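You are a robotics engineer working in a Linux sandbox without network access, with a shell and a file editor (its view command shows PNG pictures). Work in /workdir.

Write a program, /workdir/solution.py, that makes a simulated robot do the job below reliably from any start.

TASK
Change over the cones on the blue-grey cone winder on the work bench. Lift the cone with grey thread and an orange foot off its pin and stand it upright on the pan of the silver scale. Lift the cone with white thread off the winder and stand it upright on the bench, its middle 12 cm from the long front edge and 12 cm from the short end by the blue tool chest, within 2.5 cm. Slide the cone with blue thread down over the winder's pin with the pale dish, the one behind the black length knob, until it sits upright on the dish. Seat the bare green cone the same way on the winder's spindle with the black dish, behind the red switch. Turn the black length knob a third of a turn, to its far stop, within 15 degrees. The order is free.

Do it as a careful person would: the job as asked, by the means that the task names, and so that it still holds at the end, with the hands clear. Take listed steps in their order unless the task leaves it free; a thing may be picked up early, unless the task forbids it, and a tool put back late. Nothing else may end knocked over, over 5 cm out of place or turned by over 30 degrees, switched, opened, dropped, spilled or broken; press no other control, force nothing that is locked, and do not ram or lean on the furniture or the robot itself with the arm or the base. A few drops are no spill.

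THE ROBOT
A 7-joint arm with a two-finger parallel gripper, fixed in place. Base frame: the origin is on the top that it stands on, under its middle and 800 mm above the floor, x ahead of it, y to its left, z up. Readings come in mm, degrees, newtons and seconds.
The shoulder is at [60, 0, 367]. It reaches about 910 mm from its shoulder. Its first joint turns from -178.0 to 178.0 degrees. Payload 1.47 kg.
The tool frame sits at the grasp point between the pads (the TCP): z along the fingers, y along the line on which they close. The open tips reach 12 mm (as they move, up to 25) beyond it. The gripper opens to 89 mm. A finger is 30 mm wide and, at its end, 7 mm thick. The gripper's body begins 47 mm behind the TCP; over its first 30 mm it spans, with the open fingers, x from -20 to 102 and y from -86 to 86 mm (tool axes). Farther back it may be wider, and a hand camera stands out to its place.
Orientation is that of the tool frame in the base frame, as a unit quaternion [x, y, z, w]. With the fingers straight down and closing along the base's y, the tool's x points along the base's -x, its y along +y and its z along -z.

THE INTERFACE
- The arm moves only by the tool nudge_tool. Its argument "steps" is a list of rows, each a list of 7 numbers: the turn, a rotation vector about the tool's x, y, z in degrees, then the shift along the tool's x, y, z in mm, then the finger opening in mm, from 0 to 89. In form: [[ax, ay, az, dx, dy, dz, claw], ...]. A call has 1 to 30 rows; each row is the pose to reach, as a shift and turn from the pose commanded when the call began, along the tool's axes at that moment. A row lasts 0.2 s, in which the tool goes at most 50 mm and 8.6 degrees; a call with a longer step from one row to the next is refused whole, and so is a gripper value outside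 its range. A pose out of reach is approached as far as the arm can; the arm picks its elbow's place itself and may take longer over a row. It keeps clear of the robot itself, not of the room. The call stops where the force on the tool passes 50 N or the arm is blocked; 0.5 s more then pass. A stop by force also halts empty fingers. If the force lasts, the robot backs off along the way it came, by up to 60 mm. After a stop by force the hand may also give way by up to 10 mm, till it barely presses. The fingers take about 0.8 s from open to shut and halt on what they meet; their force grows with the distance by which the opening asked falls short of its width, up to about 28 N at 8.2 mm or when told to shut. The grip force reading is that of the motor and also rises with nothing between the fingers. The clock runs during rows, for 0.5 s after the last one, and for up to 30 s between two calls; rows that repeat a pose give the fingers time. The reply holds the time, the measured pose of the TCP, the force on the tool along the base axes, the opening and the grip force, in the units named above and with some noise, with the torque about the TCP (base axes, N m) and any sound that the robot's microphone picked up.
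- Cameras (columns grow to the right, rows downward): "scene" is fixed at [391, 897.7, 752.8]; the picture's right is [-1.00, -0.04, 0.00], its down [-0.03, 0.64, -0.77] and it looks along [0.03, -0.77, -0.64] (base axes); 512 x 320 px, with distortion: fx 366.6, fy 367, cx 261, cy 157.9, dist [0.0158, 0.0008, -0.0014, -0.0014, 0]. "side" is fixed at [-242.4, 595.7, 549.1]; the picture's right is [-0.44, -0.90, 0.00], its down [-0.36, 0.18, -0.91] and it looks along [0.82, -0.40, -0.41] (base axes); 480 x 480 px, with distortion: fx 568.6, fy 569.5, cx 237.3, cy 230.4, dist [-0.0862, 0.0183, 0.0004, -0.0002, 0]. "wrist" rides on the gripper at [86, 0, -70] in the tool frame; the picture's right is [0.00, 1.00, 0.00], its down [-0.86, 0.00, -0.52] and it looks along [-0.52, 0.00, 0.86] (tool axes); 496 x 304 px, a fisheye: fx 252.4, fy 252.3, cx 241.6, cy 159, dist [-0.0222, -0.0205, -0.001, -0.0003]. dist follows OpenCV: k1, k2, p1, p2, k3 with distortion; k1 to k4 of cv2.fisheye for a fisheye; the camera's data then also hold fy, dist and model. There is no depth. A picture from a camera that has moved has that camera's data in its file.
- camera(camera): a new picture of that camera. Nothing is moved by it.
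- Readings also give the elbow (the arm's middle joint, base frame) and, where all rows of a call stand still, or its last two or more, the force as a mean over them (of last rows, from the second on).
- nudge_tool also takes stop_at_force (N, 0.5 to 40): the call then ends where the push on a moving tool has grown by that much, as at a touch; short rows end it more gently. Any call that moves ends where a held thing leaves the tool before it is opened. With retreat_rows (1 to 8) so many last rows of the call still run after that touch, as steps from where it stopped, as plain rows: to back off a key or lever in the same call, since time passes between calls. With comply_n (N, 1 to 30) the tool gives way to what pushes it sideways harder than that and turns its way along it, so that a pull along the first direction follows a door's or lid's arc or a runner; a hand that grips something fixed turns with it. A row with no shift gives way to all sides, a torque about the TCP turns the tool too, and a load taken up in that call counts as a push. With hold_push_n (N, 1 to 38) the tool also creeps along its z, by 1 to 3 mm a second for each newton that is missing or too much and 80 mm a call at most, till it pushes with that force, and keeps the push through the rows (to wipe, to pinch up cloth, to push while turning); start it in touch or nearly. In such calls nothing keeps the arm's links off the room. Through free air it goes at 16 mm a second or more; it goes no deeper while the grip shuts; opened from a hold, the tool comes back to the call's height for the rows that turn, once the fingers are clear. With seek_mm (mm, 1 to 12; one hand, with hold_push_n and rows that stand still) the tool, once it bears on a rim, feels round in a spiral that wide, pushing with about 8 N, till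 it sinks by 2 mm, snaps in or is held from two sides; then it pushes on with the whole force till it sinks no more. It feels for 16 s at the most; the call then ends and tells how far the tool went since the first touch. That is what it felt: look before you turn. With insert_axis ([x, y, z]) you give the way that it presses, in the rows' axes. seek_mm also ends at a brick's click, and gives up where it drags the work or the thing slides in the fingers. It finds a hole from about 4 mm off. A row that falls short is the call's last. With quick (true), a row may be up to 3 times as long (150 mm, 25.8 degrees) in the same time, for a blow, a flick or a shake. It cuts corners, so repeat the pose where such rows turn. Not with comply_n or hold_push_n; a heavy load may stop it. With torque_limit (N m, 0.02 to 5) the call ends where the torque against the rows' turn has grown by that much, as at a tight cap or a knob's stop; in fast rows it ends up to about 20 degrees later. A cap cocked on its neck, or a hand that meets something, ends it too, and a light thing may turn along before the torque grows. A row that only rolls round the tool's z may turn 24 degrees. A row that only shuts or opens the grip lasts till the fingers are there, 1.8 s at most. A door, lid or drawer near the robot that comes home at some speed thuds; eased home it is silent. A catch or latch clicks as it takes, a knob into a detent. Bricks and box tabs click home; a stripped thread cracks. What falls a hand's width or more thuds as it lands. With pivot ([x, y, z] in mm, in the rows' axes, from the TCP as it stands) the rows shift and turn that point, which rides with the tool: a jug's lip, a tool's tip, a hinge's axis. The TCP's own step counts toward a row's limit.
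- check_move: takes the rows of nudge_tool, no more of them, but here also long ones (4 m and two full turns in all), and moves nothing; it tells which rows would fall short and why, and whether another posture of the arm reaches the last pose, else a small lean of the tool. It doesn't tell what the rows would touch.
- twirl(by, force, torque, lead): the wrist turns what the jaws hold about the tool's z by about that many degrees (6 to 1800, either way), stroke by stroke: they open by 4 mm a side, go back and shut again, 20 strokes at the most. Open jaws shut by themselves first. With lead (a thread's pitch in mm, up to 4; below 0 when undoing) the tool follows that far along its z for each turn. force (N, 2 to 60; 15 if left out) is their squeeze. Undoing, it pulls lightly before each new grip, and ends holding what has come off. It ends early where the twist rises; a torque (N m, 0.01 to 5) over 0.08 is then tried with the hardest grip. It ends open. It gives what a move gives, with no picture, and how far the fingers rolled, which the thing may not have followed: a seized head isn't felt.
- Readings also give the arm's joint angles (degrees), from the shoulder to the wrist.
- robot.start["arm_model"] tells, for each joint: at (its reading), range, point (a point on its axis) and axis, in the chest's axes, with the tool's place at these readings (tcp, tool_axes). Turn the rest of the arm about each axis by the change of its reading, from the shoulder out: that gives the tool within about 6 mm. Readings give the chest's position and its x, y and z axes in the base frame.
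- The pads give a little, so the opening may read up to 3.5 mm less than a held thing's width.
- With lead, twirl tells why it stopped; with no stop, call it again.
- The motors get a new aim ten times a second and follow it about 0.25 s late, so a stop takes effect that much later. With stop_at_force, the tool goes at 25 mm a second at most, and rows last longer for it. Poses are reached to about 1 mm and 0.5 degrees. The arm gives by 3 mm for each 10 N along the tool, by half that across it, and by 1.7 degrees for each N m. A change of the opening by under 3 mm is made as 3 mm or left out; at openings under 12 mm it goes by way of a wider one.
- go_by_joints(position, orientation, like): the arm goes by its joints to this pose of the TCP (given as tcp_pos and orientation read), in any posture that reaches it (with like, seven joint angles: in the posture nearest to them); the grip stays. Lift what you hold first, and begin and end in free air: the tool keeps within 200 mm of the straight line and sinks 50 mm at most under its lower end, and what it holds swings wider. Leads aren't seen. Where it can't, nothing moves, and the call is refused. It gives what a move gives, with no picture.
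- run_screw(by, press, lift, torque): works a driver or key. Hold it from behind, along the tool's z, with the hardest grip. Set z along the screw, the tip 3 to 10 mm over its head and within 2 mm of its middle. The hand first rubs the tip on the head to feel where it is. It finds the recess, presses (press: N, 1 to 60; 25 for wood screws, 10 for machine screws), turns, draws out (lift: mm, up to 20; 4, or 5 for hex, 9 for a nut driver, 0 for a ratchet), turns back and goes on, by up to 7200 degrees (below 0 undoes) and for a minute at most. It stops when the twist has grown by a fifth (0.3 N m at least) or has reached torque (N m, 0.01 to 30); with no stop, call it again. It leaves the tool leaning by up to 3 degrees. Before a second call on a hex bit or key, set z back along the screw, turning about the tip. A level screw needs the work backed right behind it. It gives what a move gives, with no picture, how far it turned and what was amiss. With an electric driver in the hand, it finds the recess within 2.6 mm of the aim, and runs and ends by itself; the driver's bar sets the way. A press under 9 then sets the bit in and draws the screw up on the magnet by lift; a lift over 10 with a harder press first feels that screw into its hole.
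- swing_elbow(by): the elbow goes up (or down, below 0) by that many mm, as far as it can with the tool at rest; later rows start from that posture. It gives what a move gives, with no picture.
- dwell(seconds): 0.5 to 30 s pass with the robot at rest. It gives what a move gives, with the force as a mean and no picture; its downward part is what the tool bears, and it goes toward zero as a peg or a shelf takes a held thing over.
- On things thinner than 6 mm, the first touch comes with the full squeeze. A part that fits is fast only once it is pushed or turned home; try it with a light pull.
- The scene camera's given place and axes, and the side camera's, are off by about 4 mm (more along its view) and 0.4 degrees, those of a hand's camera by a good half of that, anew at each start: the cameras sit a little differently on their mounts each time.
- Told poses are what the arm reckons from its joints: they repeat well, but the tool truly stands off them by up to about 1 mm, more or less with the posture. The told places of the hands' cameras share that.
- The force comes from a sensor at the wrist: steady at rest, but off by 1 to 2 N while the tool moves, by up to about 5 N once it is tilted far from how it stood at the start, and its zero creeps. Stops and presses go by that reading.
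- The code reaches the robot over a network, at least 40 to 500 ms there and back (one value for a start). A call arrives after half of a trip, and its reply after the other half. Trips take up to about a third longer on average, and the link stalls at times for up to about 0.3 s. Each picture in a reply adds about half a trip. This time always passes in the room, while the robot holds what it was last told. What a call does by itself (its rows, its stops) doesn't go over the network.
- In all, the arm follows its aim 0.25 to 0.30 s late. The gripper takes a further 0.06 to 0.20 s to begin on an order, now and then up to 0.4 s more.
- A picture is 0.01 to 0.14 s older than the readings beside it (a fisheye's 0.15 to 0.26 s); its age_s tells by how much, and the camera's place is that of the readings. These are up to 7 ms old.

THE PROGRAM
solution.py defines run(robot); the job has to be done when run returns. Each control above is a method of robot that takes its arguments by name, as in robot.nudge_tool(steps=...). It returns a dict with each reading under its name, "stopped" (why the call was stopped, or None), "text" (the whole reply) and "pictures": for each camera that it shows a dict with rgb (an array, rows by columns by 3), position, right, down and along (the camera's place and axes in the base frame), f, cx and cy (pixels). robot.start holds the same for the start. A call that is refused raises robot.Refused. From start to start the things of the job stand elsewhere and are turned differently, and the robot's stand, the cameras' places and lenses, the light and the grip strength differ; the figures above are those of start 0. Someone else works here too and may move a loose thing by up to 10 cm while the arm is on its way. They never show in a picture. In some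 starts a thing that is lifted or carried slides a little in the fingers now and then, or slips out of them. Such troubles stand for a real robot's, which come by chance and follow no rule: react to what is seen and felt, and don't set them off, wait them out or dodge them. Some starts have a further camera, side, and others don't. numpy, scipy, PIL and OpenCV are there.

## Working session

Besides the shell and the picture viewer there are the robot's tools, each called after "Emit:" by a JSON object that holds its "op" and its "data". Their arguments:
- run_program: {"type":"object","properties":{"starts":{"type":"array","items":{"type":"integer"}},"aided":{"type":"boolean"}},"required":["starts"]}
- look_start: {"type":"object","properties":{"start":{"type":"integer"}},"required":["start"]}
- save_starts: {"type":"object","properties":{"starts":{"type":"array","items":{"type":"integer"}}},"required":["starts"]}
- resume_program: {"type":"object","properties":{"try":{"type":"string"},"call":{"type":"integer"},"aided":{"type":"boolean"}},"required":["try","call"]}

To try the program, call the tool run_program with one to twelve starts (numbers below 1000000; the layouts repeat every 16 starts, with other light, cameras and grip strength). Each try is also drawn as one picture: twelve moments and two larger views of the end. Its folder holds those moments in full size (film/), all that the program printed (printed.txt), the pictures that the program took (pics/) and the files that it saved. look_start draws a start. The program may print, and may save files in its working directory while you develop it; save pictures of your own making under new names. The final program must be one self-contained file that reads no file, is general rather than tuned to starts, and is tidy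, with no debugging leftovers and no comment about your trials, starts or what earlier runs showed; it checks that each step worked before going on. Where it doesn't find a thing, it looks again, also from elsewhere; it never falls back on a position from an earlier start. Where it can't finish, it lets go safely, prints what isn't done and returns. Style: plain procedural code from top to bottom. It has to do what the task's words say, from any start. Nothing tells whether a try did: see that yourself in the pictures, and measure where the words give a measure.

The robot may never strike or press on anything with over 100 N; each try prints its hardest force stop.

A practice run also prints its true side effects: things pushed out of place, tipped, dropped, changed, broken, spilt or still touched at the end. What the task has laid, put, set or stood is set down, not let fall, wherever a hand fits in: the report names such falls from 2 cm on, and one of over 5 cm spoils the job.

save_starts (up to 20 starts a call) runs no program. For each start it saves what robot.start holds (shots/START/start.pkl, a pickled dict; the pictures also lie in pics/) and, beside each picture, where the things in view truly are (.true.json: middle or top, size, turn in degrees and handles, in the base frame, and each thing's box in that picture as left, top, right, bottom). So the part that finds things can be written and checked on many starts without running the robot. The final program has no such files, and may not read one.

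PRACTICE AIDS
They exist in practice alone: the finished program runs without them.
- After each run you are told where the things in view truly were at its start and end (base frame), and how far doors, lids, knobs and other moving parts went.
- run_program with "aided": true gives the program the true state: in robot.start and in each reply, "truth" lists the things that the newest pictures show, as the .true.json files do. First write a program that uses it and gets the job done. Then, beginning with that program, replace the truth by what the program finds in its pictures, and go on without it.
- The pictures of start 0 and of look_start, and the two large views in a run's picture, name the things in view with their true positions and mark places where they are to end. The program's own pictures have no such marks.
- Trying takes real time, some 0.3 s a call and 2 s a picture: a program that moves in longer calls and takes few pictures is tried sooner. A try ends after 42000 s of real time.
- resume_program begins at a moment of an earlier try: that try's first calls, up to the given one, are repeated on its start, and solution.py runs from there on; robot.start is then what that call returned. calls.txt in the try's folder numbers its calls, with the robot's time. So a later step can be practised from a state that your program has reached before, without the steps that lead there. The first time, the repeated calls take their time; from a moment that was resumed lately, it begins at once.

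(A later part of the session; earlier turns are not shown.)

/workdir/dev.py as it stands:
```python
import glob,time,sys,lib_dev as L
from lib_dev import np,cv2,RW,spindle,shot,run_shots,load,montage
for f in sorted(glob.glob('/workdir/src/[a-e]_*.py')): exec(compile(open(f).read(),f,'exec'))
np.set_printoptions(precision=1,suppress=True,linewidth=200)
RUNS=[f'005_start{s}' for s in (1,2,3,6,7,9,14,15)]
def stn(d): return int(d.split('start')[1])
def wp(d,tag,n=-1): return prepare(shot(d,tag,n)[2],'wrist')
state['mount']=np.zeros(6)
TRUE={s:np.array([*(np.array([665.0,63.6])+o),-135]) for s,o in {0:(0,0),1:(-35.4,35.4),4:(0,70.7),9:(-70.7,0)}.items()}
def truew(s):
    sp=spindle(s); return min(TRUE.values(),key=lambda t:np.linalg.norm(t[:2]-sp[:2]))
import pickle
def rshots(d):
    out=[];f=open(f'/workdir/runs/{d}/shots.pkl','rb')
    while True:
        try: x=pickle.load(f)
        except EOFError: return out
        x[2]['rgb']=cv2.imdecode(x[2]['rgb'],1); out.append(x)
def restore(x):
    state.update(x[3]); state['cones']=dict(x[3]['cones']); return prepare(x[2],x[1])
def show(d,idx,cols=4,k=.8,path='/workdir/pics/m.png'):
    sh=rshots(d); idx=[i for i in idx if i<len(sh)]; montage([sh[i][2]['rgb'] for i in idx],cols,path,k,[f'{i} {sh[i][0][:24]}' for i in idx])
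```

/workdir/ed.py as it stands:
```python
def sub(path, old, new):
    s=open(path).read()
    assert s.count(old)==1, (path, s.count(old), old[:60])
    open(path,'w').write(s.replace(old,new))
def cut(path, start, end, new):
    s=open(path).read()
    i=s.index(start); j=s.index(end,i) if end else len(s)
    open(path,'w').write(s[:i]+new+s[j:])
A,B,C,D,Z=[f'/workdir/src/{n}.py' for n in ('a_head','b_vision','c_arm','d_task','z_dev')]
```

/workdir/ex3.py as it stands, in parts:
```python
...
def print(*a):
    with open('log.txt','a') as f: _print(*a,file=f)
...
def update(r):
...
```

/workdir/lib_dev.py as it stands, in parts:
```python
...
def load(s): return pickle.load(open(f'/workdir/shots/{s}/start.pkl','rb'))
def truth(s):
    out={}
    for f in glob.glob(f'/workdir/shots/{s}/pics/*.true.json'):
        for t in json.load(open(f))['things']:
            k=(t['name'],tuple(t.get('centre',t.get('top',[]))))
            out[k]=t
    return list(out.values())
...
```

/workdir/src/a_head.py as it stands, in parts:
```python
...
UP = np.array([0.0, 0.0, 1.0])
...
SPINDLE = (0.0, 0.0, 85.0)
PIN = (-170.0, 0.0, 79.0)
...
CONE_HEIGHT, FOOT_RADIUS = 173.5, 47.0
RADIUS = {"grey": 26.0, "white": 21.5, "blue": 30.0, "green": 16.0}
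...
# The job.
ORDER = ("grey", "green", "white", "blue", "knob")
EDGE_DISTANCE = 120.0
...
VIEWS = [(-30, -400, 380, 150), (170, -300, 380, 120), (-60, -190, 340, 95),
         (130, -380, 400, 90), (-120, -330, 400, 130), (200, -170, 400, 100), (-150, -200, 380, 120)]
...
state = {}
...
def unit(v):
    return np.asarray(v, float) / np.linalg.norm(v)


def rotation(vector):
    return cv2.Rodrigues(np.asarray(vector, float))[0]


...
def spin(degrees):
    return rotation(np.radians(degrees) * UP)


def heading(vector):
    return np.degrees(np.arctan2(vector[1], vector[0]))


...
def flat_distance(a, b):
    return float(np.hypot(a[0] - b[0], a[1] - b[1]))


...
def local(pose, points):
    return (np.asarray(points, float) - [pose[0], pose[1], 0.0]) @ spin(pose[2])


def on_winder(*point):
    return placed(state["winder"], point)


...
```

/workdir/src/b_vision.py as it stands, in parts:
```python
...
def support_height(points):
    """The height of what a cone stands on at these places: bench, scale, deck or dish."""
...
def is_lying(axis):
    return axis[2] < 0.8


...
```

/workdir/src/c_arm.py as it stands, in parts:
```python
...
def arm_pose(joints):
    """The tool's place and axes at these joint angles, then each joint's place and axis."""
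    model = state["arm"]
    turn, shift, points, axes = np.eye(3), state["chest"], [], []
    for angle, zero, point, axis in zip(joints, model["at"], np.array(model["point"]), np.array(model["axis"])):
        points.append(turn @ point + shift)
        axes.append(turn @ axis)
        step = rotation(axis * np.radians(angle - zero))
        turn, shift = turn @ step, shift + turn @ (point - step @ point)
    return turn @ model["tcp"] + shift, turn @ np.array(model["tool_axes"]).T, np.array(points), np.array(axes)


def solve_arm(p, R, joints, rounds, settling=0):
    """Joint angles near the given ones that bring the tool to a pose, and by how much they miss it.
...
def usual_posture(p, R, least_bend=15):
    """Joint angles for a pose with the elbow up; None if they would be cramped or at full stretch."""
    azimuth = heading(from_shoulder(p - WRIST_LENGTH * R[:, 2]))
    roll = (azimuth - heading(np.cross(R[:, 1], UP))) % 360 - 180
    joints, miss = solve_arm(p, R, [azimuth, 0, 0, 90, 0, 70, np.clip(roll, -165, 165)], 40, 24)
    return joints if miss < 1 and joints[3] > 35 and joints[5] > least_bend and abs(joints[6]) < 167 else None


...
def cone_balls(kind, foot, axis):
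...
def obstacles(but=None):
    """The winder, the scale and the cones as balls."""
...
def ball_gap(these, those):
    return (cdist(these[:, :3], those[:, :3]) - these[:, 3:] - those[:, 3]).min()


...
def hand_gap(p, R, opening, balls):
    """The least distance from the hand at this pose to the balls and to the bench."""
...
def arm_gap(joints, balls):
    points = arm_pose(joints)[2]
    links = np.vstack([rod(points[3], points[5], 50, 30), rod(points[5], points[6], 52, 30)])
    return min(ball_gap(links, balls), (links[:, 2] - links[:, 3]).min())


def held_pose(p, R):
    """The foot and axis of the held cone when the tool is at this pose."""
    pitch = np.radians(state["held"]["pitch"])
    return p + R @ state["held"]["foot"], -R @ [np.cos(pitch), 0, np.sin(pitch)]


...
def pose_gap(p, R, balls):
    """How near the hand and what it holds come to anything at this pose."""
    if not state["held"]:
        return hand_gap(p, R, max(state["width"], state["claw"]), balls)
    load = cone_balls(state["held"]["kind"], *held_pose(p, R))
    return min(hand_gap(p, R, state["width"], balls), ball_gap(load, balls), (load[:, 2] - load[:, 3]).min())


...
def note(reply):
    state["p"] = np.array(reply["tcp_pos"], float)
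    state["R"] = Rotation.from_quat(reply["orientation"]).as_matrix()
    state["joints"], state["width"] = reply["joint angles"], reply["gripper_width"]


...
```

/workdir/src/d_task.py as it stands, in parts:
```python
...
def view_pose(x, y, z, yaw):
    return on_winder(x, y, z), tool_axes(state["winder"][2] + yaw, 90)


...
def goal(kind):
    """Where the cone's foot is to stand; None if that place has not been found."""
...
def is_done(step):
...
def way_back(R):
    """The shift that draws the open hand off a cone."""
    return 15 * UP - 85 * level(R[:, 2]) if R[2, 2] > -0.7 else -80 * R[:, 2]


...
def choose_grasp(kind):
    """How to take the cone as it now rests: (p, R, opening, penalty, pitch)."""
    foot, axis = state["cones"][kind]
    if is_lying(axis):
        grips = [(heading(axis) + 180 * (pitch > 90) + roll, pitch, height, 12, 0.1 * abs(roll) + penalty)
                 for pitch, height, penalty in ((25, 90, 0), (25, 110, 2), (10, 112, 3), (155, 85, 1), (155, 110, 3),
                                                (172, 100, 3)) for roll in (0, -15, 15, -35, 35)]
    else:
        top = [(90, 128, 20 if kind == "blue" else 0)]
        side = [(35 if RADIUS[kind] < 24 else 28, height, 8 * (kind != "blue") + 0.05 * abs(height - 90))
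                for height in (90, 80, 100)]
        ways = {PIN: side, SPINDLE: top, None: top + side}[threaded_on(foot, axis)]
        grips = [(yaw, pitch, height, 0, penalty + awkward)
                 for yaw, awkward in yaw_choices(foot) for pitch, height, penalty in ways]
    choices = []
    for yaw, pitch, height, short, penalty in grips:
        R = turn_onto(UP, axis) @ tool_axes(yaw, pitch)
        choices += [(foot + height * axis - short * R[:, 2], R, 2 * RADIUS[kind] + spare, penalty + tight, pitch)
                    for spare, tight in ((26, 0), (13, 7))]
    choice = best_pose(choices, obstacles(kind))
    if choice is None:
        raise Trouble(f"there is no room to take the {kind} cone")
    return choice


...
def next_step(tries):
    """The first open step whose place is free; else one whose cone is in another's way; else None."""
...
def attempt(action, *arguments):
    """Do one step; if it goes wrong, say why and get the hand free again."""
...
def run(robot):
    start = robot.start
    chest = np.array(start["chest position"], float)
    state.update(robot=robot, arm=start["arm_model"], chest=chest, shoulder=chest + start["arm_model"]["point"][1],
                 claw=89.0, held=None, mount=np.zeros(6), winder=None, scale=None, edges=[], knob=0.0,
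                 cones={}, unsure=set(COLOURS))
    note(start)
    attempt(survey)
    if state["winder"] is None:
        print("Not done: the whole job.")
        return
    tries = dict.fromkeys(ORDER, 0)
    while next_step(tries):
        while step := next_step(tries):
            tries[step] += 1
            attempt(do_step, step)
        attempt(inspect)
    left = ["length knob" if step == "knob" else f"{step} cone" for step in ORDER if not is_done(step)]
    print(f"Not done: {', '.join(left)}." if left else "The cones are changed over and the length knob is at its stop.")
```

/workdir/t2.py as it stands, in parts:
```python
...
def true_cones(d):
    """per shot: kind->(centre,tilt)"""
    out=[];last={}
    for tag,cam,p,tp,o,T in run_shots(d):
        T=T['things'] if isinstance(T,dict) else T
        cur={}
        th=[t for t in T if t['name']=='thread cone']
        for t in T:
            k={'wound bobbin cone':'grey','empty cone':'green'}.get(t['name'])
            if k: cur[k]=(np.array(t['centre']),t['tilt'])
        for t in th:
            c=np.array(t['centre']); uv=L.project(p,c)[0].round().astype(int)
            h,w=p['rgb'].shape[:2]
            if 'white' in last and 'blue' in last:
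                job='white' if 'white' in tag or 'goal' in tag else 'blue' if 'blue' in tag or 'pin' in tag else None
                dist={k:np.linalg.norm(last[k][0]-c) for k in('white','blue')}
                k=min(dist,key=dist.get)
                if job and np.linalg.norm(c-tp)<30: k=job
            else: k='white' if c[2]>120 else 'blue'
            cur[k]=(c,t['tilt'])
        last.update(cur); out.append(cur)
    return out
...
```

```bash
cd /workdir && cat > mock.py <<'E'
exec(open('/workdir/dev.py').read())
M={'log':[],'t':0,'verbose':False}
def W(p): return local(state['winder'],p)
def setup(s):
    st=load(s); chest=np.array(st['chest position'],float); state.clear()
    state.update(robot=Robot(),arm=st['arm_model'],chest=chest,shoulder=chest+st['arm_model']['point'][1],claw=89.,held=None,mount=np.zeros(6),winder=truew(s),knob=0.,cones={},unsure=set())
    note(st); state['scale']=np.r_[on_winder(194.5,-295,0)[:2],-135]
    state['edges']=[(n,n@on_winder(0,0,0)+d) for n,d in ((spin(-135)@[0,-1,0],535),(spin(-135)@[-1,0,0],334.5))]
    for t in L.truth(s):
        if t['name'].endswith(' cone'):
            c=np.array(t['centre'],float); k={'wound bobbin cone':'grey','empty cone':'green'}.get(t['name'],'white' if c[2]>120 else 'blue')
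            state['cones'][k]=(c-84*UP,UP)
            if k=='white' and t['tilt']>2: state['cones'][k]=(on_winder(-125,15,80),unit(spin(-135)@[.07,.01,1]))
    M.update(log=[],t=0,high=0,gap=99,armgap=99,swings=0,bend=99)
    p,R=view_pose(*VIEWS[2]); state.update(p=p,R=R,joints=usual_posture(p,R))
class Robot:
    class Refused(Exception): pass
    def reply(self,stop=None):
        return {'tcp_pos':state['p'],'orientation':Rotation.from_matrix(state['R']).as_quat(),'joint angles':state['joints'],'gripper_width':state['width'],'stopped':stop}
    def nudge_tool(self,steps,stop_at_force=None,torque_limit=None):
        p0,R0=state['p'],state['R']; balls=obstacles(); stop=None
        for r in steps:
            p=p0+R0@r[3:6]; R=R0@rotation(np.radians(r[:3])); d=np.linalg.norm(p-state['p']); down=p[2]<state['p'][2]
            dt=max(.2,d/25) if stop_at_force else .2; M['t']+=dt
            j,miss=solve_arm(p,R,state['joints'],8)
            if miss>6: M['log'].append(f'short {miss:.0f} at {W(p)} q {j}'); stop='short'; break
            state.update(p=p,R=R,joints=j); M['armgap']=min(M['armgap'],arm_gap(j,balls)); M['bend']=min(M['bend'],j[5])
            if not stop_at_force and len(steps)>1 and sys._getframe(4).f_code.co_name=='travel': M['gap']=min(M['gap'],pose_gap(p,R,balls))
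            if state['held']:
                f,a=held_pose(p,R); h=f[2]-support_height(f)
                if h>60 and flat_distance(f,on_winder(*PIN))>15 and flat_distance(f,on_winder(*SPINDLE))>15: M['high']+=dt
                if stop_at_force and down and h<0: stop='touch'; break
        c=steps[-1][6]; M['t']+=1
        if not state['held']:
            near=[k for k,(f,a) in state['cones'].items() if np.linalg.norm(f+100*a-state['p'])<45]
            state['width']=c if c>0 else 2*RADIUS[near[0]] if near else 10
        if M['verbose']: print('  ',sys._getframe(3).f_code.co_name,sys._getframe(4).f_code.co_name,len(steps),W(state['p']),state['joints'].round(),stop or '')
        return self.reply(stop)
    def go_by_joints(self,position,orientation,like):
        state.update(p=np.array(position),R=Rotation.from_quat(orientation).as_matrix(),joints=np.array(like)); M['t']+=4; M['swings']+=1+10*bool(state['held']); M['high']+=4*bool(state['held'])
        return self.reply()
look=lambda *a: None
measure_held=glance_round=lambda: None
without_cones=lambda *a: None
fit_cone=lambda pics,kind,foot,axis,*a:(foot,axis,1.)
def find_cone(pics,kind,c,r):
    f,a=state['cones'][kind]
    return (f,a) if a[2]<.9999 and abs(a[2]-.9975)<.001 or is_lying(a) else (np.r_[f[:2],support_height(f)],UP)
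def read_knob(pic): M['knob']=M.get('knob',0)+1; return 120.*(M['knob']%2==0)
_bp=best_pose
def best_pose(c,balls):
    r=_bp(c,balls)
    if r: M['log'].append('%d/%d:%.0f'%(heading(np.cross(r[1][:,1],UP)),np.degrees(np.arcsin(np.clip(-r[1][2,2],-1,1))),min(hand_gap(r[0]+t*way_back(r[1]),r[1],r[2],balls) for t in (0,.15,.35,.6,1))))
    return r
def play():
    tries=dict.fromkeys(ORDER,0); M['knob']=0
    while step:=next_step(tries):
        tries[step]+=1; M['log'].append(step); attempt(do_step,step)
    return all(map(is_done,ORDER))
def report(tag,ok): print(tag,ok,'t %.0f high %.1f gap %.0f arm %.0f bend %.0f swings %d'%tuple(M[k] for k in('t','high','gap','armgap','bend','swings')),' '.join(M['log']),flush=True)
E
cat > t9.py <<'E'
exec(open('mock.py').read())
if sys.argv[1]=='w': ORDER=('grey','white','green','blue','knob')
for s in range(16):
    setup(s); report(s,play())
E
export OMP_NUM_THREADS=1 OPENBLAS_NUM_THREADS=1; (python3 t9.py g > /tmp/g.txt 2>&1 &  python3 t9.py w > /tmp/w.txt 2>&1; wait); cat /tmp/g.txt; echo; cat /tmp/w.txt
```

```text
0 True t 159 high 9.9 gap 23 arm 44 bend 13 swings 1 grey -31/90:31 -31/90:31 -31/90:31 -13/90:50 green 19/90:50 19/90:50 19/90:50 -32/90:18 white -20/35:28 -20/35:28 -20/35:28 -10/35:27 blue 4/28:28 4/28:28 4/28:28 -20/28:28 knob
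1 True t 158 high 9.5 gap 24 arm 44 bend 18 swings 1 grey -28/90:32 -28/90:32 -28/90:32 -4/90:50 green 18/90:50 18/90:50 18/90:50 -28/90:18 white -20/35:28 -20/35:28 -20/35:28 8/35:25 blue 7/28:28 7/28:28 7/28:28 -20/28:28 knob
2 True t 152 high 9.9 gap 24 arm 44 bend 18 swings 0 grey -28/90:32 -28/90:32 -28/90:32 -4/90:50 green 18/90:50 18/90:50 18/90:50 -28/90:18 white -20/35:28 -20/35:28 -20/35:28 -16/35:26 blue 10/28:28 10/28:28 10/28:28 -20/28:28 knob
3 True t 159 high 10.1 gap 23 arm 44 bend 13 swings 1 grey -31/90:31 -31/90:31 -31/90:31 -13/90:50 green 6/90:50 6/90:50 6/90:50 -31/90:18 white -20/35:28 -20/35:28 -20/35:28 9/35:42 blue -1/28:28 -1/28:28 -1/28:28 -20/28:28 knob
4 True t 154 high 8.4 gap 23 arm 44 bend 21 swings 1 grey -25/90:32 -25/90:32 -25/90:32 -2/90:50 green 17/90:50 17/90:50 17/90:50 -25/90:18 white -36/34:3 -36/34:3 -36/34:3 13/35:42 blue 5/28:28 5/28:28 5/28:28 -20/28:28 knob
5 True t 159 high 9.7 gap 23 arm 44 bend 12 swings 1 grey -31/90:31 -31/90:31 -31/90:31 -13/90:50 green 8/90:50 8/90:50 8/90:50 -32/90:18 white -20/35:28 -20/35:28 -20/35:28 9/35:42 blue 0/28:28 0/28:28 0/28:28 -20/28:28 knob
6 True t 160 high 9.7 gap 23 arm 44 bend 11 swings 1 grey -31/90:31 -31/90:31 -31/90:31 -13/90:50 green 12/90:50 12/90:50 12/90:50 -32/90:18 white -20/35:26 -20/35:26 -20/35:26 -35/35:29 blue 8/28:28 8/28:28 8/28:28 -20/28:28 knob
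7 True t 152 high 8.4 gap 24 arm 44 bend 24 swings 1 grey -28/90:32 -28/90:32 -28/90:32 -4/90:50 green 10/90:50 10/90:50 10/90:50 -28/90:18 white -38/34:4 -38/34:4 -38/34:4 13/35:49 blue 5/28:28 5/28:28 5/28:28 -20/28:28 knob
8 True t 153 high 9.9 gap 24 arm 44 bend 18 swings 0 grey -28/90:32 -28/90:32 -28/90:32 -4/90:50 green 18/90:50 18/90:50 18/90:50 -28/90:18 white -20/35:28 -20/35:28 -20/35:28 -21/35:25 blue 13/28:28 13/28:28 13/28:28 -20/28:28 knob
9 True t 152 high 9.9 gap 23 arm 44 bend 19 swings 0 grey -31/90:32 -31/90:32 -31/90:32 -6/90:50 green 20/90:50 20/90:50 20/90:50 -31/90:18 white -20/35:28 -20/35:28 -20/35:28 -5/35:26 blue 11/28:28 11/28:28 11/28:28 -20/28:28 knob
10 True t 159 high 10.1 gap 23 arm 44 bend 13 swings 1 grey -31/90:31 -31/90:31 -31/90:31 -13/90:50 green 11/90:50 11/90:50 11/90:50 -32/90:18 white -20/35:28 -20/35:28 -20/35:28 -5/35:25 blue 4/28:28 4/28:28 4/28:28 -20/28:28 knob
11 True t 160 high 9.7 gap 23 arm 44 bend 19 swings 1 grey -25/90:32 -25/90:32 -25/90:32 -2/90:50 green 20/90:50 20/90:50 20/90:50 -25/90:18 white -20/35:28 -20/35:28 -20/35:28 13/35:28 blue 7/28:28 7/28:28 7/28:28 -20/28:28 knob
12 True t 151 high 9.7 gap 23 arm 44 bend 19 swings 0 grey -31/90:32 -31/90:32 -31/90:32 -6/90:50 green 16/90:50 16/90:50 16/90:50 -31/90:18 white -20/35:28 -20/35:28 -20/35:28 14/35:42 blue 2/28:28 2/28:28 2/28:28 -20/28:28 knob
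13 True t 158 high 9.7 gap 24 arm 44 bend 18 swings 1 grey -28/90:32 -28/90:32 -28/90:32 -4/90:50 green 14/90:50 14/90:50 14/90:50 -28/90:18 white -20/35:28 -20/35:28 -20/35:28 13/35:42 blue 5/28:28 5/28:28 5/28:28 -20/28:28 knob
14 True t 147 high 8.6 gap 24 arm 44 bend 25 swings 0 grey -28/90:32 -28/90:32 -28/90:32 -4/90:50 green 20/90:50 20/90:50 20/90:50 -28/90:18 white -38/34:4 -38/34:4 -38/34:4 13/35:49 blue 5/28:28 5/28:28 5/28:28 -20/28:28 knob
15 True t 153 high 8.8 gap 23 arm 44 bend 21 swings 1 grey -25/90:32 -25/90:32 -25/90:32 -2/90:50 green 17/90:50 17/90:50 17/90:50 -25/90:18 white -36/34:3 -36/34:3 -36/34:3 13/35:42 blue 3/28:28 3/28:28 3/28:28 -20/28:28 knob

0 True t 156 high 9.9 gap 23 arm 44 bend 19 swings 0 grey -31/90:31 -31/90:31 -31/90:31 -13/90:50 white -20/35:28 -20/35:28 -20/35:28 -10/35:27 green 19/90:50 19/90:50 19/90:50 -32/90:18 blue 4/28:28 4/28:28 4/28:28 -20/28:28 knob
1 True t 155 high 9.5 gap 24 arm 44 bend 26 swings 0 grey -28/90:32 -28/90:32 -28/90:32 -4/90:50 white -20/35:28 -20/35:28 -20/35:28 8/35:25 green 18/90:50 18/90:50 18/90:50 -28/90:18 blue 7/28:28 7/28:28 7/28:28 -20/28:28 knob
2 True t 155 high 9.9 gap 24 arm 44 bend 26 swings 0 grey -28/90:32 -28/90:32 -28/90:32 -4/90:50 white -20/35:28 -20/35:28 -20/35:28 -16/35:26 green 18/90:50 18/90:50 18/90:50 -28/90:18 blue 10/28:28 10/28:28 10/28:28 -20/28:28 knob
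3 True t 154 high 10.1 gap 23 arm 44 bend 19 swings 0 grey -31/90:31 -31/90:31 -31/90:31 -13/90:50 white -20/35:28 -20/35:28 -20/35:28 9/35:42 green 6/90:50 6/90:50 6/90:50 -31/90:18 blue -1/28:28 -1/28:28 -1/28:28 -20/28:28 knob
4 True t 149 high 8.0 gap 23 arm 44 bend 26 swings 0 grey -25/90:32 -25/90:32 -25/90:32 -2/90:50 white -36/34:3 -36/34:3 -36/34:3 13/35:42 green 17/90:50 17/90:50 17/90:50 -25/90:18 blue 5/28:28 5/28:28 5/28:28 -20/28:28 knob
5 True t 154 high 9.7 gap 23 arm 44 bend 19 swings 0 grey -31/90:31 -31/90:31 -31/90:31 -13/90:50 white -20/35:28 -20/35:28 -20/35:28 9/35:42 green 8/90:50 8/90:50 8/90:50 -32/90:18 blue 0/28:28 0/28:28 0/28:28 -20/28:28 knob
6 True t 155 high 9.7 gap 23 arm 44 bend 18 swings 0 grey -31/90:31 -31/90:31 -31/90:31 -13/90:50 white -20/35:26 -20/35:26 -20/35:26 -35/35:29 green 12/90:50 12/90:50 12/90:50 -32/90:18 blue 8/28:28 8/28:28 8/28:28 -20/28:28 knob
7 True t 148 high 8.0 gap 24 arm 44 bend 26 swings 0 grey -28/90:32 -28/90:32 -28/90:32 -4/90:50 white -38/34:4 -38/34:4 -38/34:4 13/35:49 green 10/90:50 10/90:50 10/90:50 -28/90:18 blue 5/28:28 5/28:28 5/28:28 -20/28:28 knob
8 True t 155 high 9.9 gap 24 arm 44 bend 26 swings 0 grey -28/90:32 -28/90:32 -28/90:32 -4/90:50 white -20/35:28 -20/35:28 -20/35:28 -21/35:25 green 18/90:50 18/90:50 18/90:50 -28/90:18 blue 13/28:28 13/28:28 13/28:28 -20/28:28 knob
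9 True t 155 high 9.9 gap 23 arm 44 bend 26 swings 0 grey -31/90:32 -31/90:32 -31/90:32 -6/90:50 white -20/35:28 -20/35:28 -20/35:28 -5/35:26 green 20/90:50 20/90:50 20/90:50 -31/90:18 blue 11/28:28 11/28:28 11/28:28 -20/28:28 knob
10 True t 154 high 10.1 gap 23 arm 44 bend 19 swings 0 grey -31/90:31 -31/90:31 -31/90:31 -13/90:50 white -20/35:28 -20/35:28 -20/35:28 -5/35:25 green 11/90:50 11/90:50 11/90:50 -32/90:18 blue 4/28:28 4/28:28 4/28:28 -20/28:28 knob
11 True t 155 high 9.7 gap 23 arm 40 bend 26 swings 0 grey -25/90:32 -25/90:32 -25/90:32 -2/90:50 white -20/35:28 -20/35:28 -20/35:28 13/35:28 green 20/90:50 20/90:50 20/90:50 -25/90:18 blue 7/28:28 7/28:28 7/28:28 -20/28:28 knob
12 True t 154 high 9.7 gap 23 arm 44 bend 24 swings 0 grey -31/90:32 -31/90:32 -31/90:32 -6/90:50 white -20/35:28 -20/35:28 -20/35:28 14/35:42 green 16/90:50 16/90:50 16/90:50 -31/90:18 blue 2/28:28 2/28:28 2/28:28 -20/28:28 knob
13 True t 154 high 9.7 gap 24 arm 44 bend 25 swings 0 grey -28/90:32 -28/90:32 -28/90:32 -4/90:50 white -20/35:28 -20/35:28 -20/35:28 13/35:42 green 14/90:50 14/90:50 14/90:50 -28/90:18 blue 5/28:28 5/28:28 5/28:28 -20/28:28 knob
14 True t 149 high 8.2 gap 24 arm 44 bend 26 swings 0 grey -28/90:32 -28/90:32 -28/90:32 -4/90:50 white -38/34:4 -38/34:4 -38/34:4 8/35:37 green 20/90:50 20/90:50 20/90:50 -28/90:18 blue 5/28:28 5/28:28 5/28:28 -20/28:28 knob
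15 True t 149 high 8.6 gap 23 arm 44 bend 27 swings 0 grey -25/90:32 -25/90:32 -25/90:32 -2/90:50 white -36/34:3 -36/34:3 -36/34:3 13/35:42 green 17/90:50 17/90:50 17/90:50 -25/90:18 blue 3/28:28 3/28:28 3/28:28 -20/28:28 knob
```

```bash
cd /workdir && python3 - <<'E'
exec(open('/workdir/ed.py').read())
sub(A,'"grey", "green", "white", "blue", "knob"','"grey", "white", "green", "blue", "knob"')
sub(D,'((26, 0), (13, 7))','((26, 0), (15, 3.5))')
E
cat > t10.py <<'E'
exec(open('mock.py').read())
rng=np.random.default_rng(int(sys.argv[1]))
for n in range(int(sys.argv[2])):
    s=int(rng.integers(16)); setup(s); kind=rng.choice(['grey','white','green','green','blue','white'])
    for k in ORDER[:ORDER.index(kind)]: state['cones'][k]=(goal(k),UP)
    while True:
        f=on_winder(rng.uniform(-290,260),rng.uniform(-490,-30),0); z=support_height(f); f[2]=z+46
        sl=np.arctan((FOOT_RADIUS-RADIUS[kind])/145); a=spin(rng.uniform(0,360))@[np.cos(sl),0,-np.sin(sl)]
        tip=W(f+168*a)
        if support_height(f+150*a)==z and ball_gap(cone_balls(kind,f+3*UP,a),obstacles(kind))>0 and tip[0]>-330 and tip[1]>-530: break
    state['cones'][kind]=(f,a); M['log'].append(f'{kind} {W(f).round()} {heading(a):.0f} |')
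    for i in range(4):
        if not is_done(kind): attempt(do_step,kind)
    M['log']=[x for i,x in enumerate(M['log']) if not i or x!=M['log'][i-1]]
    report(s,is_done(kind))
E
export OMP_NUM_THREADS=1 OPENBLAS_NUM_THREADS=1; (python3 t10.py 1 25 > /tmp/g.txt 2>&1 &  python3 t10.py 2 25 > /tmp/w.txt 2>&1; wait); cat /tmp/g.txt /tmp/w.txt | uniq -c | cut -c6-210
```

```text
 4 Trouble: there is no room to take the green cone.
 1 7 False t 0 high 0.0 gap 99 arm 99 bend 99 swings 0 green [ 47. -68. 121.] 14 |
 1 11 True t 68 high 11.4 gap 27 arm 44 bend 19 swings 12 green [ -37. -461.   46.] -129 | 47/50:3 -158/25:50 21/90:50 -25/90:18
 1 12 True t 61 high 5.0 gap 22 arm 40 bend 51 swings 2 white [-185. -452.   46.] -52 | 130/66:7 157/7:28 2/90:50 14/90:50
 4 Trouble: there is no room to take the white cone.
 1 10 False t 0 high 0.0 gap 99 arm 99 bend 99 swings 0 white [-192. -308.   46.] 2 |
 4 Trouble: there is no room to take the white cone.
 1 10 False t 0 high 0.0 gap 99 arm 99 bend 99 swings 0 white [ -88. -440.   46.] 73 |
 3 Trouble: the arm could not rise.
 1 6 False t 29 high 5.4 gap 27 arm 17 bend -53 swings 0 white [ 244. -134.   46.] -75 | -75/55:16 9/25:8 short 14 at [  78.3 -335.4  308. ] q [ -15.3  -36.9   92.1  167.    67.7  -26.8 -173. ]
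 3 Trouble: the arm could not rise.
 1 11 False t 28 high 3.0 gap 29 arm 67 bend -15 swings 0 blue [  -1. -421.   46.] -13 | -12/58:27 7/25:28 short 29 at [  36.3 -398.1  421.6] q [ 173.    41.9 -117.9  141.2  -39.2   22.8  -90.8]
 1 7 True t 62 high 6.6 gap 27 arm 44 bend 27 swings 1 green [  -3. -348.   46.] 142 | -37/52:12 -167/25:50 22/90:50 -28/90:18
 4 Trouble: there is no room to take the white cone.
 1 11 False t 0 high 0.0 gap 99 arm 99 bend 99 swings 0 white [ -91. -140.  121.] 10 |
 4 Trouble: there is no room to take the green cone.
 1 2 False t 0 high 0.0 gap 99 arm 99 bend 99 swings 0 green [ -85. -271.   46.] 46 |
 3 Trouble: there is no clear way for the hand.
 1 5 False t 54 high 6.0 gap 17 arm 32 bend 14 swings 5 white [  19. -312.   46.] -75 | 102/52:3 153/25:32 -1/90:50
 1 8 True t 65 high 8.8 gap 24 arm 44 bend 4 swings 1 green [ 184. -153.   46.] -143 | -140/50:1 -14/25:28 0/90:48 -28/90:18
 4 Trouble: there is no room to take the white cone.
 1 4 False t 0 high 0.0 gap 99 arm 99 bend 99 swings 0 white [-138. -428.   46.] 17 |
 1 7 True t 55 high 5.8 gap 29 arm 54 bend -14 swings 1 white [237. -51.  46.] -73 | -73/55:16 19/25:28 19/90:50 13/90:50
 1 5 True t 68 high 12.6 gap 29 arm 53 bend 28 swings 12 blue [  40. -370.   46.] 95 | 95/58:27 13/25:28 13/28:28 -20/28:28
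 1 12 True t 50 high 5.8 gap 26 arm 54 bend 13 swings 0 white [143. -69.  46.] -119 | -118/55:16 -22/25:28 2/90:50 14/90:50
 1 8 True t 65 high 8.0 gap 29 arm 53 bend 21 swings 1 blue [  17. -260.   46.] 153 | -27/58:23 -177/25:50 7/28:28 -20/28:28
 1 12 True t 62 high 9.2 gap 18 arm 37 bend 20 swings 0 green [-259. -313.   46.] -158 | -161/50:-2 22/25:28 22/90:50 -31/90:18
 4 Trouble: a pose is out of reach.
 1 9 False t 0 high 0.0 gap 99 arm 99 bend 99 swings 0 green [ -27. -241.   46.] 77 | 73/50:2
 1 6 True t 68 high 11.8 gap 29 arm 53 bend 19 swings 12 blue [-137.  -70.  121.] -175 | 5/75:27 165/7:50 0/28:28 -20/28:28
 1 Trouble: the arm could not rise.
 1 Trouble in setting the cone aside: the arm could not rise.
 3 Trouble: the arm could not rise.
 1 11 False t 44 high 14.2 gap 25 arm 48 bend 52 swings 1 white [-194. -267.   46.] 135 | 138/52:6 -21/25:13 short 9 at [-242.5 -332.2  309.8] q [ 67.9  62.2 -36.   41.5  -4.3  70.3  99.8] -21/25:13 short 
 3 Trouble: the arm could not rise.
 1 7 False t 28 high 4.8 gap 16 arm 40 bend -17 swings 0 green [ -16. -473.   46.] -60 | -60/52:7 22/25:28 short 14 at [  88.3 -497.4  137.7] q [173.   76.5 -58.5 154.8  28.   -3.4 -96.2]
 1 9 True t 59 high 4.6 gap 29 arm 54 bend 19 swings 1 grey [ 165. -116.   46.] -27 | 150/53:11 135/25:32 0/90:50 -6/90:50
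 4 Trouble: there is no room to take the green cone.
 1 2 False t 0 high 0.0 gap 99 arm 99 bend 99 swings 0 green [-202. -287.   46.] 158 |
 4 Trouble: there is no room to take the green cone.
 1 1 False t 0 high 0.0 gap 99 arm 99 bend 99 swings 0 green [-223.  -46.  121.] -111 |
 1 Trouble: the arm was stopped on its way.
 1 13 True t 63 high 8.0 gap 28 arm 25 bend -93 swings 1 white [-187. -331.   46.] -176 | -176/70:9 19/10:22 short 10 at [   7.7 -501.   128.3] q [ 77.7  68.2  16.2 113.8  64.3 -93.  173. ] 19/90:50 13/90:
 4 Trouble: there is no room to take the white cone.
 1 11 False t 0 high 0.0 gap 99 arm 99 bend 99 swings 0 white [-233. -397.   46.] -42 |
 4 Trouble: there is no clear way for the hand.
 1 8 False t 22 high 0.0 gap 50 arm 99 bend 73 swings 4 blue [-104. -249.   46.] 78 | -102/75:7
 4 Trouble: there is no room to take the grey cone.
 1 4 False t 0 high 0.0 gap 99 arm 99 bend 99 swings 0 grey [ -66. -400.   46.] 62 |
 4 Trouble: there is no clear way for the hand.
 1 7 False t 22 high 0.0 gap 50 arm 99 bend 73 swings 4 white [ 226. -145.   46.] -153 | 26/55:13
 4 Trouble: there is no clear way for the hand.
 1 14 False t 22 high 0.0 gap 50 arm 99 bend 73 swings 4 green [-127.  -64.  121.] -78 | -77/52:-0
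 3 Trouble: there is no clear way for the hand.
 1 1 False t 45 high 4.6 gap 29 arm 56 bend 23 swings 3 grey [-257. -394.   46.] -157 | -159/53:10 -32/25:18 2/90:50
 4 Trouble: there is no room to take the blue cone.
 1 15 False t 0 high 0.0 gap 99 arm 99 bend 99 swings 0 blue [-184. -238.   46.] 104 |
 3 Trouble: the arm could not rise.
 1 8 False t 35 high 7.4 gap 24 arm 42 bend 40 swings 0 grey [-177. -371.   46.] 168 | 165/53:6 -42/25:4 2/90:50 short 96 at [-159.1 -375.8  395. ] q [ 68.2  87.4 -16.4  -1.  -52.7 118.9 -95.1] 2/90:50 sho
 1 8 True t 65 high 8.3 gap 29 arm 51 bend -28 swings 1 blue [-155. -195.   46.] 130 | -48/69:17 170/7:50 5/28:28 -20/28:28
 1 6 True t 70 high 12.2 gap 29 arm 53 bend 15 swings 12 blue [-242. -274.   46.] -148 | 31/75:29 165/7:50 short 8 at [ -14.8 -322.   450. ] q [  24.8   -9.6   12.6  111.2    0.7   63.5 -173. ] 0/28:28 -20
 1 8 True t 68 high 8.4 gap 24 arm 44 bend -2 swings 2 green [ 238. -163.   46.] -94 | 85/52:12 170/25:36 0/90:48 -28/90:18
 1 6 True t 65 high 11.0 gap 0 arm 13 bend 5 swings 12 white [-206. -252.   46.] -116 | 57/41:-3 136/25:22 -3/90:50 9/90:50
 1 1 True t 67 high 5.8 gap 27 arm 44 bend 5 swings 2 green [ 213. -151.   46.] -42 | 137/52:12 -172/25:50 22/90:50 -28/90:18
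 1 12 True t 60 high 7.0 gap 24 arm 54 bend 29 swings 1 grey [254. -47.  46.] -4 | 175/56:22 152/25:28 2/90:50 -6/90:50
 3 Trouble: there is no clear way for the hand.
 1 5 False t 49 high 6.2 gap 25 arm 40 bend 22 swings 4 white [-170.  -58.  121.] -138 | 42/72:7 153/7:32 -1/90:50
 4 Trouble: there is no room to take the grey cone.
 1 13 False t 0 high 0.0 gap 99 arm 99 bend 99 swings 0 grey [-149. -417.   46.] 64 |
 4 Trouble: there is no room to take the white cone.
 1 13 False t 0 high 0.0 gap 99 arm 99 bend 99 swings 0 white [-258. -357.   46.] 116 |
 4 Trouble: there is no room to take the white cone.
 1 5 False t 0 high 0.0 gap 99 arm 99 bend 99 swings 0 white [-113. -132.  121.] -59 |
 4 Trouble: there is no room to take the green cone.
 1 9 False t 0 high 0.0 gap 99 arm 99 bend 99 swings 0 green [-148. -288.   46.] 80 |
 4 Trouble: there is no room to take the white cone.
 1 6 False t 0 high 0.0 gap 99 arm 99 bend 99 swings 0 white [ -54. -286.   46.] -105 |
 4 Trouble: there is no clear way for the hand.
 1 2 False t 22 high 0.0 gap 50 arm 99 bend 73 swings 4 green [214. -67.  46.] 174 | -9/50:3
 1 5 True t 63 high 7.4 gap 27 arm 44 bend 31 swings 1 green [  10. -347.   46.] 163 | -16/52:12 -173/24:50 16/90:50 -32/90:18
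 1 7 True t 64 high 7.0 gap 29 arm 53 bend 7 swings 1 blue [158. -68.  46.] -66 | -66/58:27 0/25:28 0/28:28 -20/28:28
 4 Trouble: there is no room to take the green cone.
 1 3 False t 0 high 0.0 gap 99 arm 99 bend 99 swings 0 green [ -88. -378.   46.] 20 |
```

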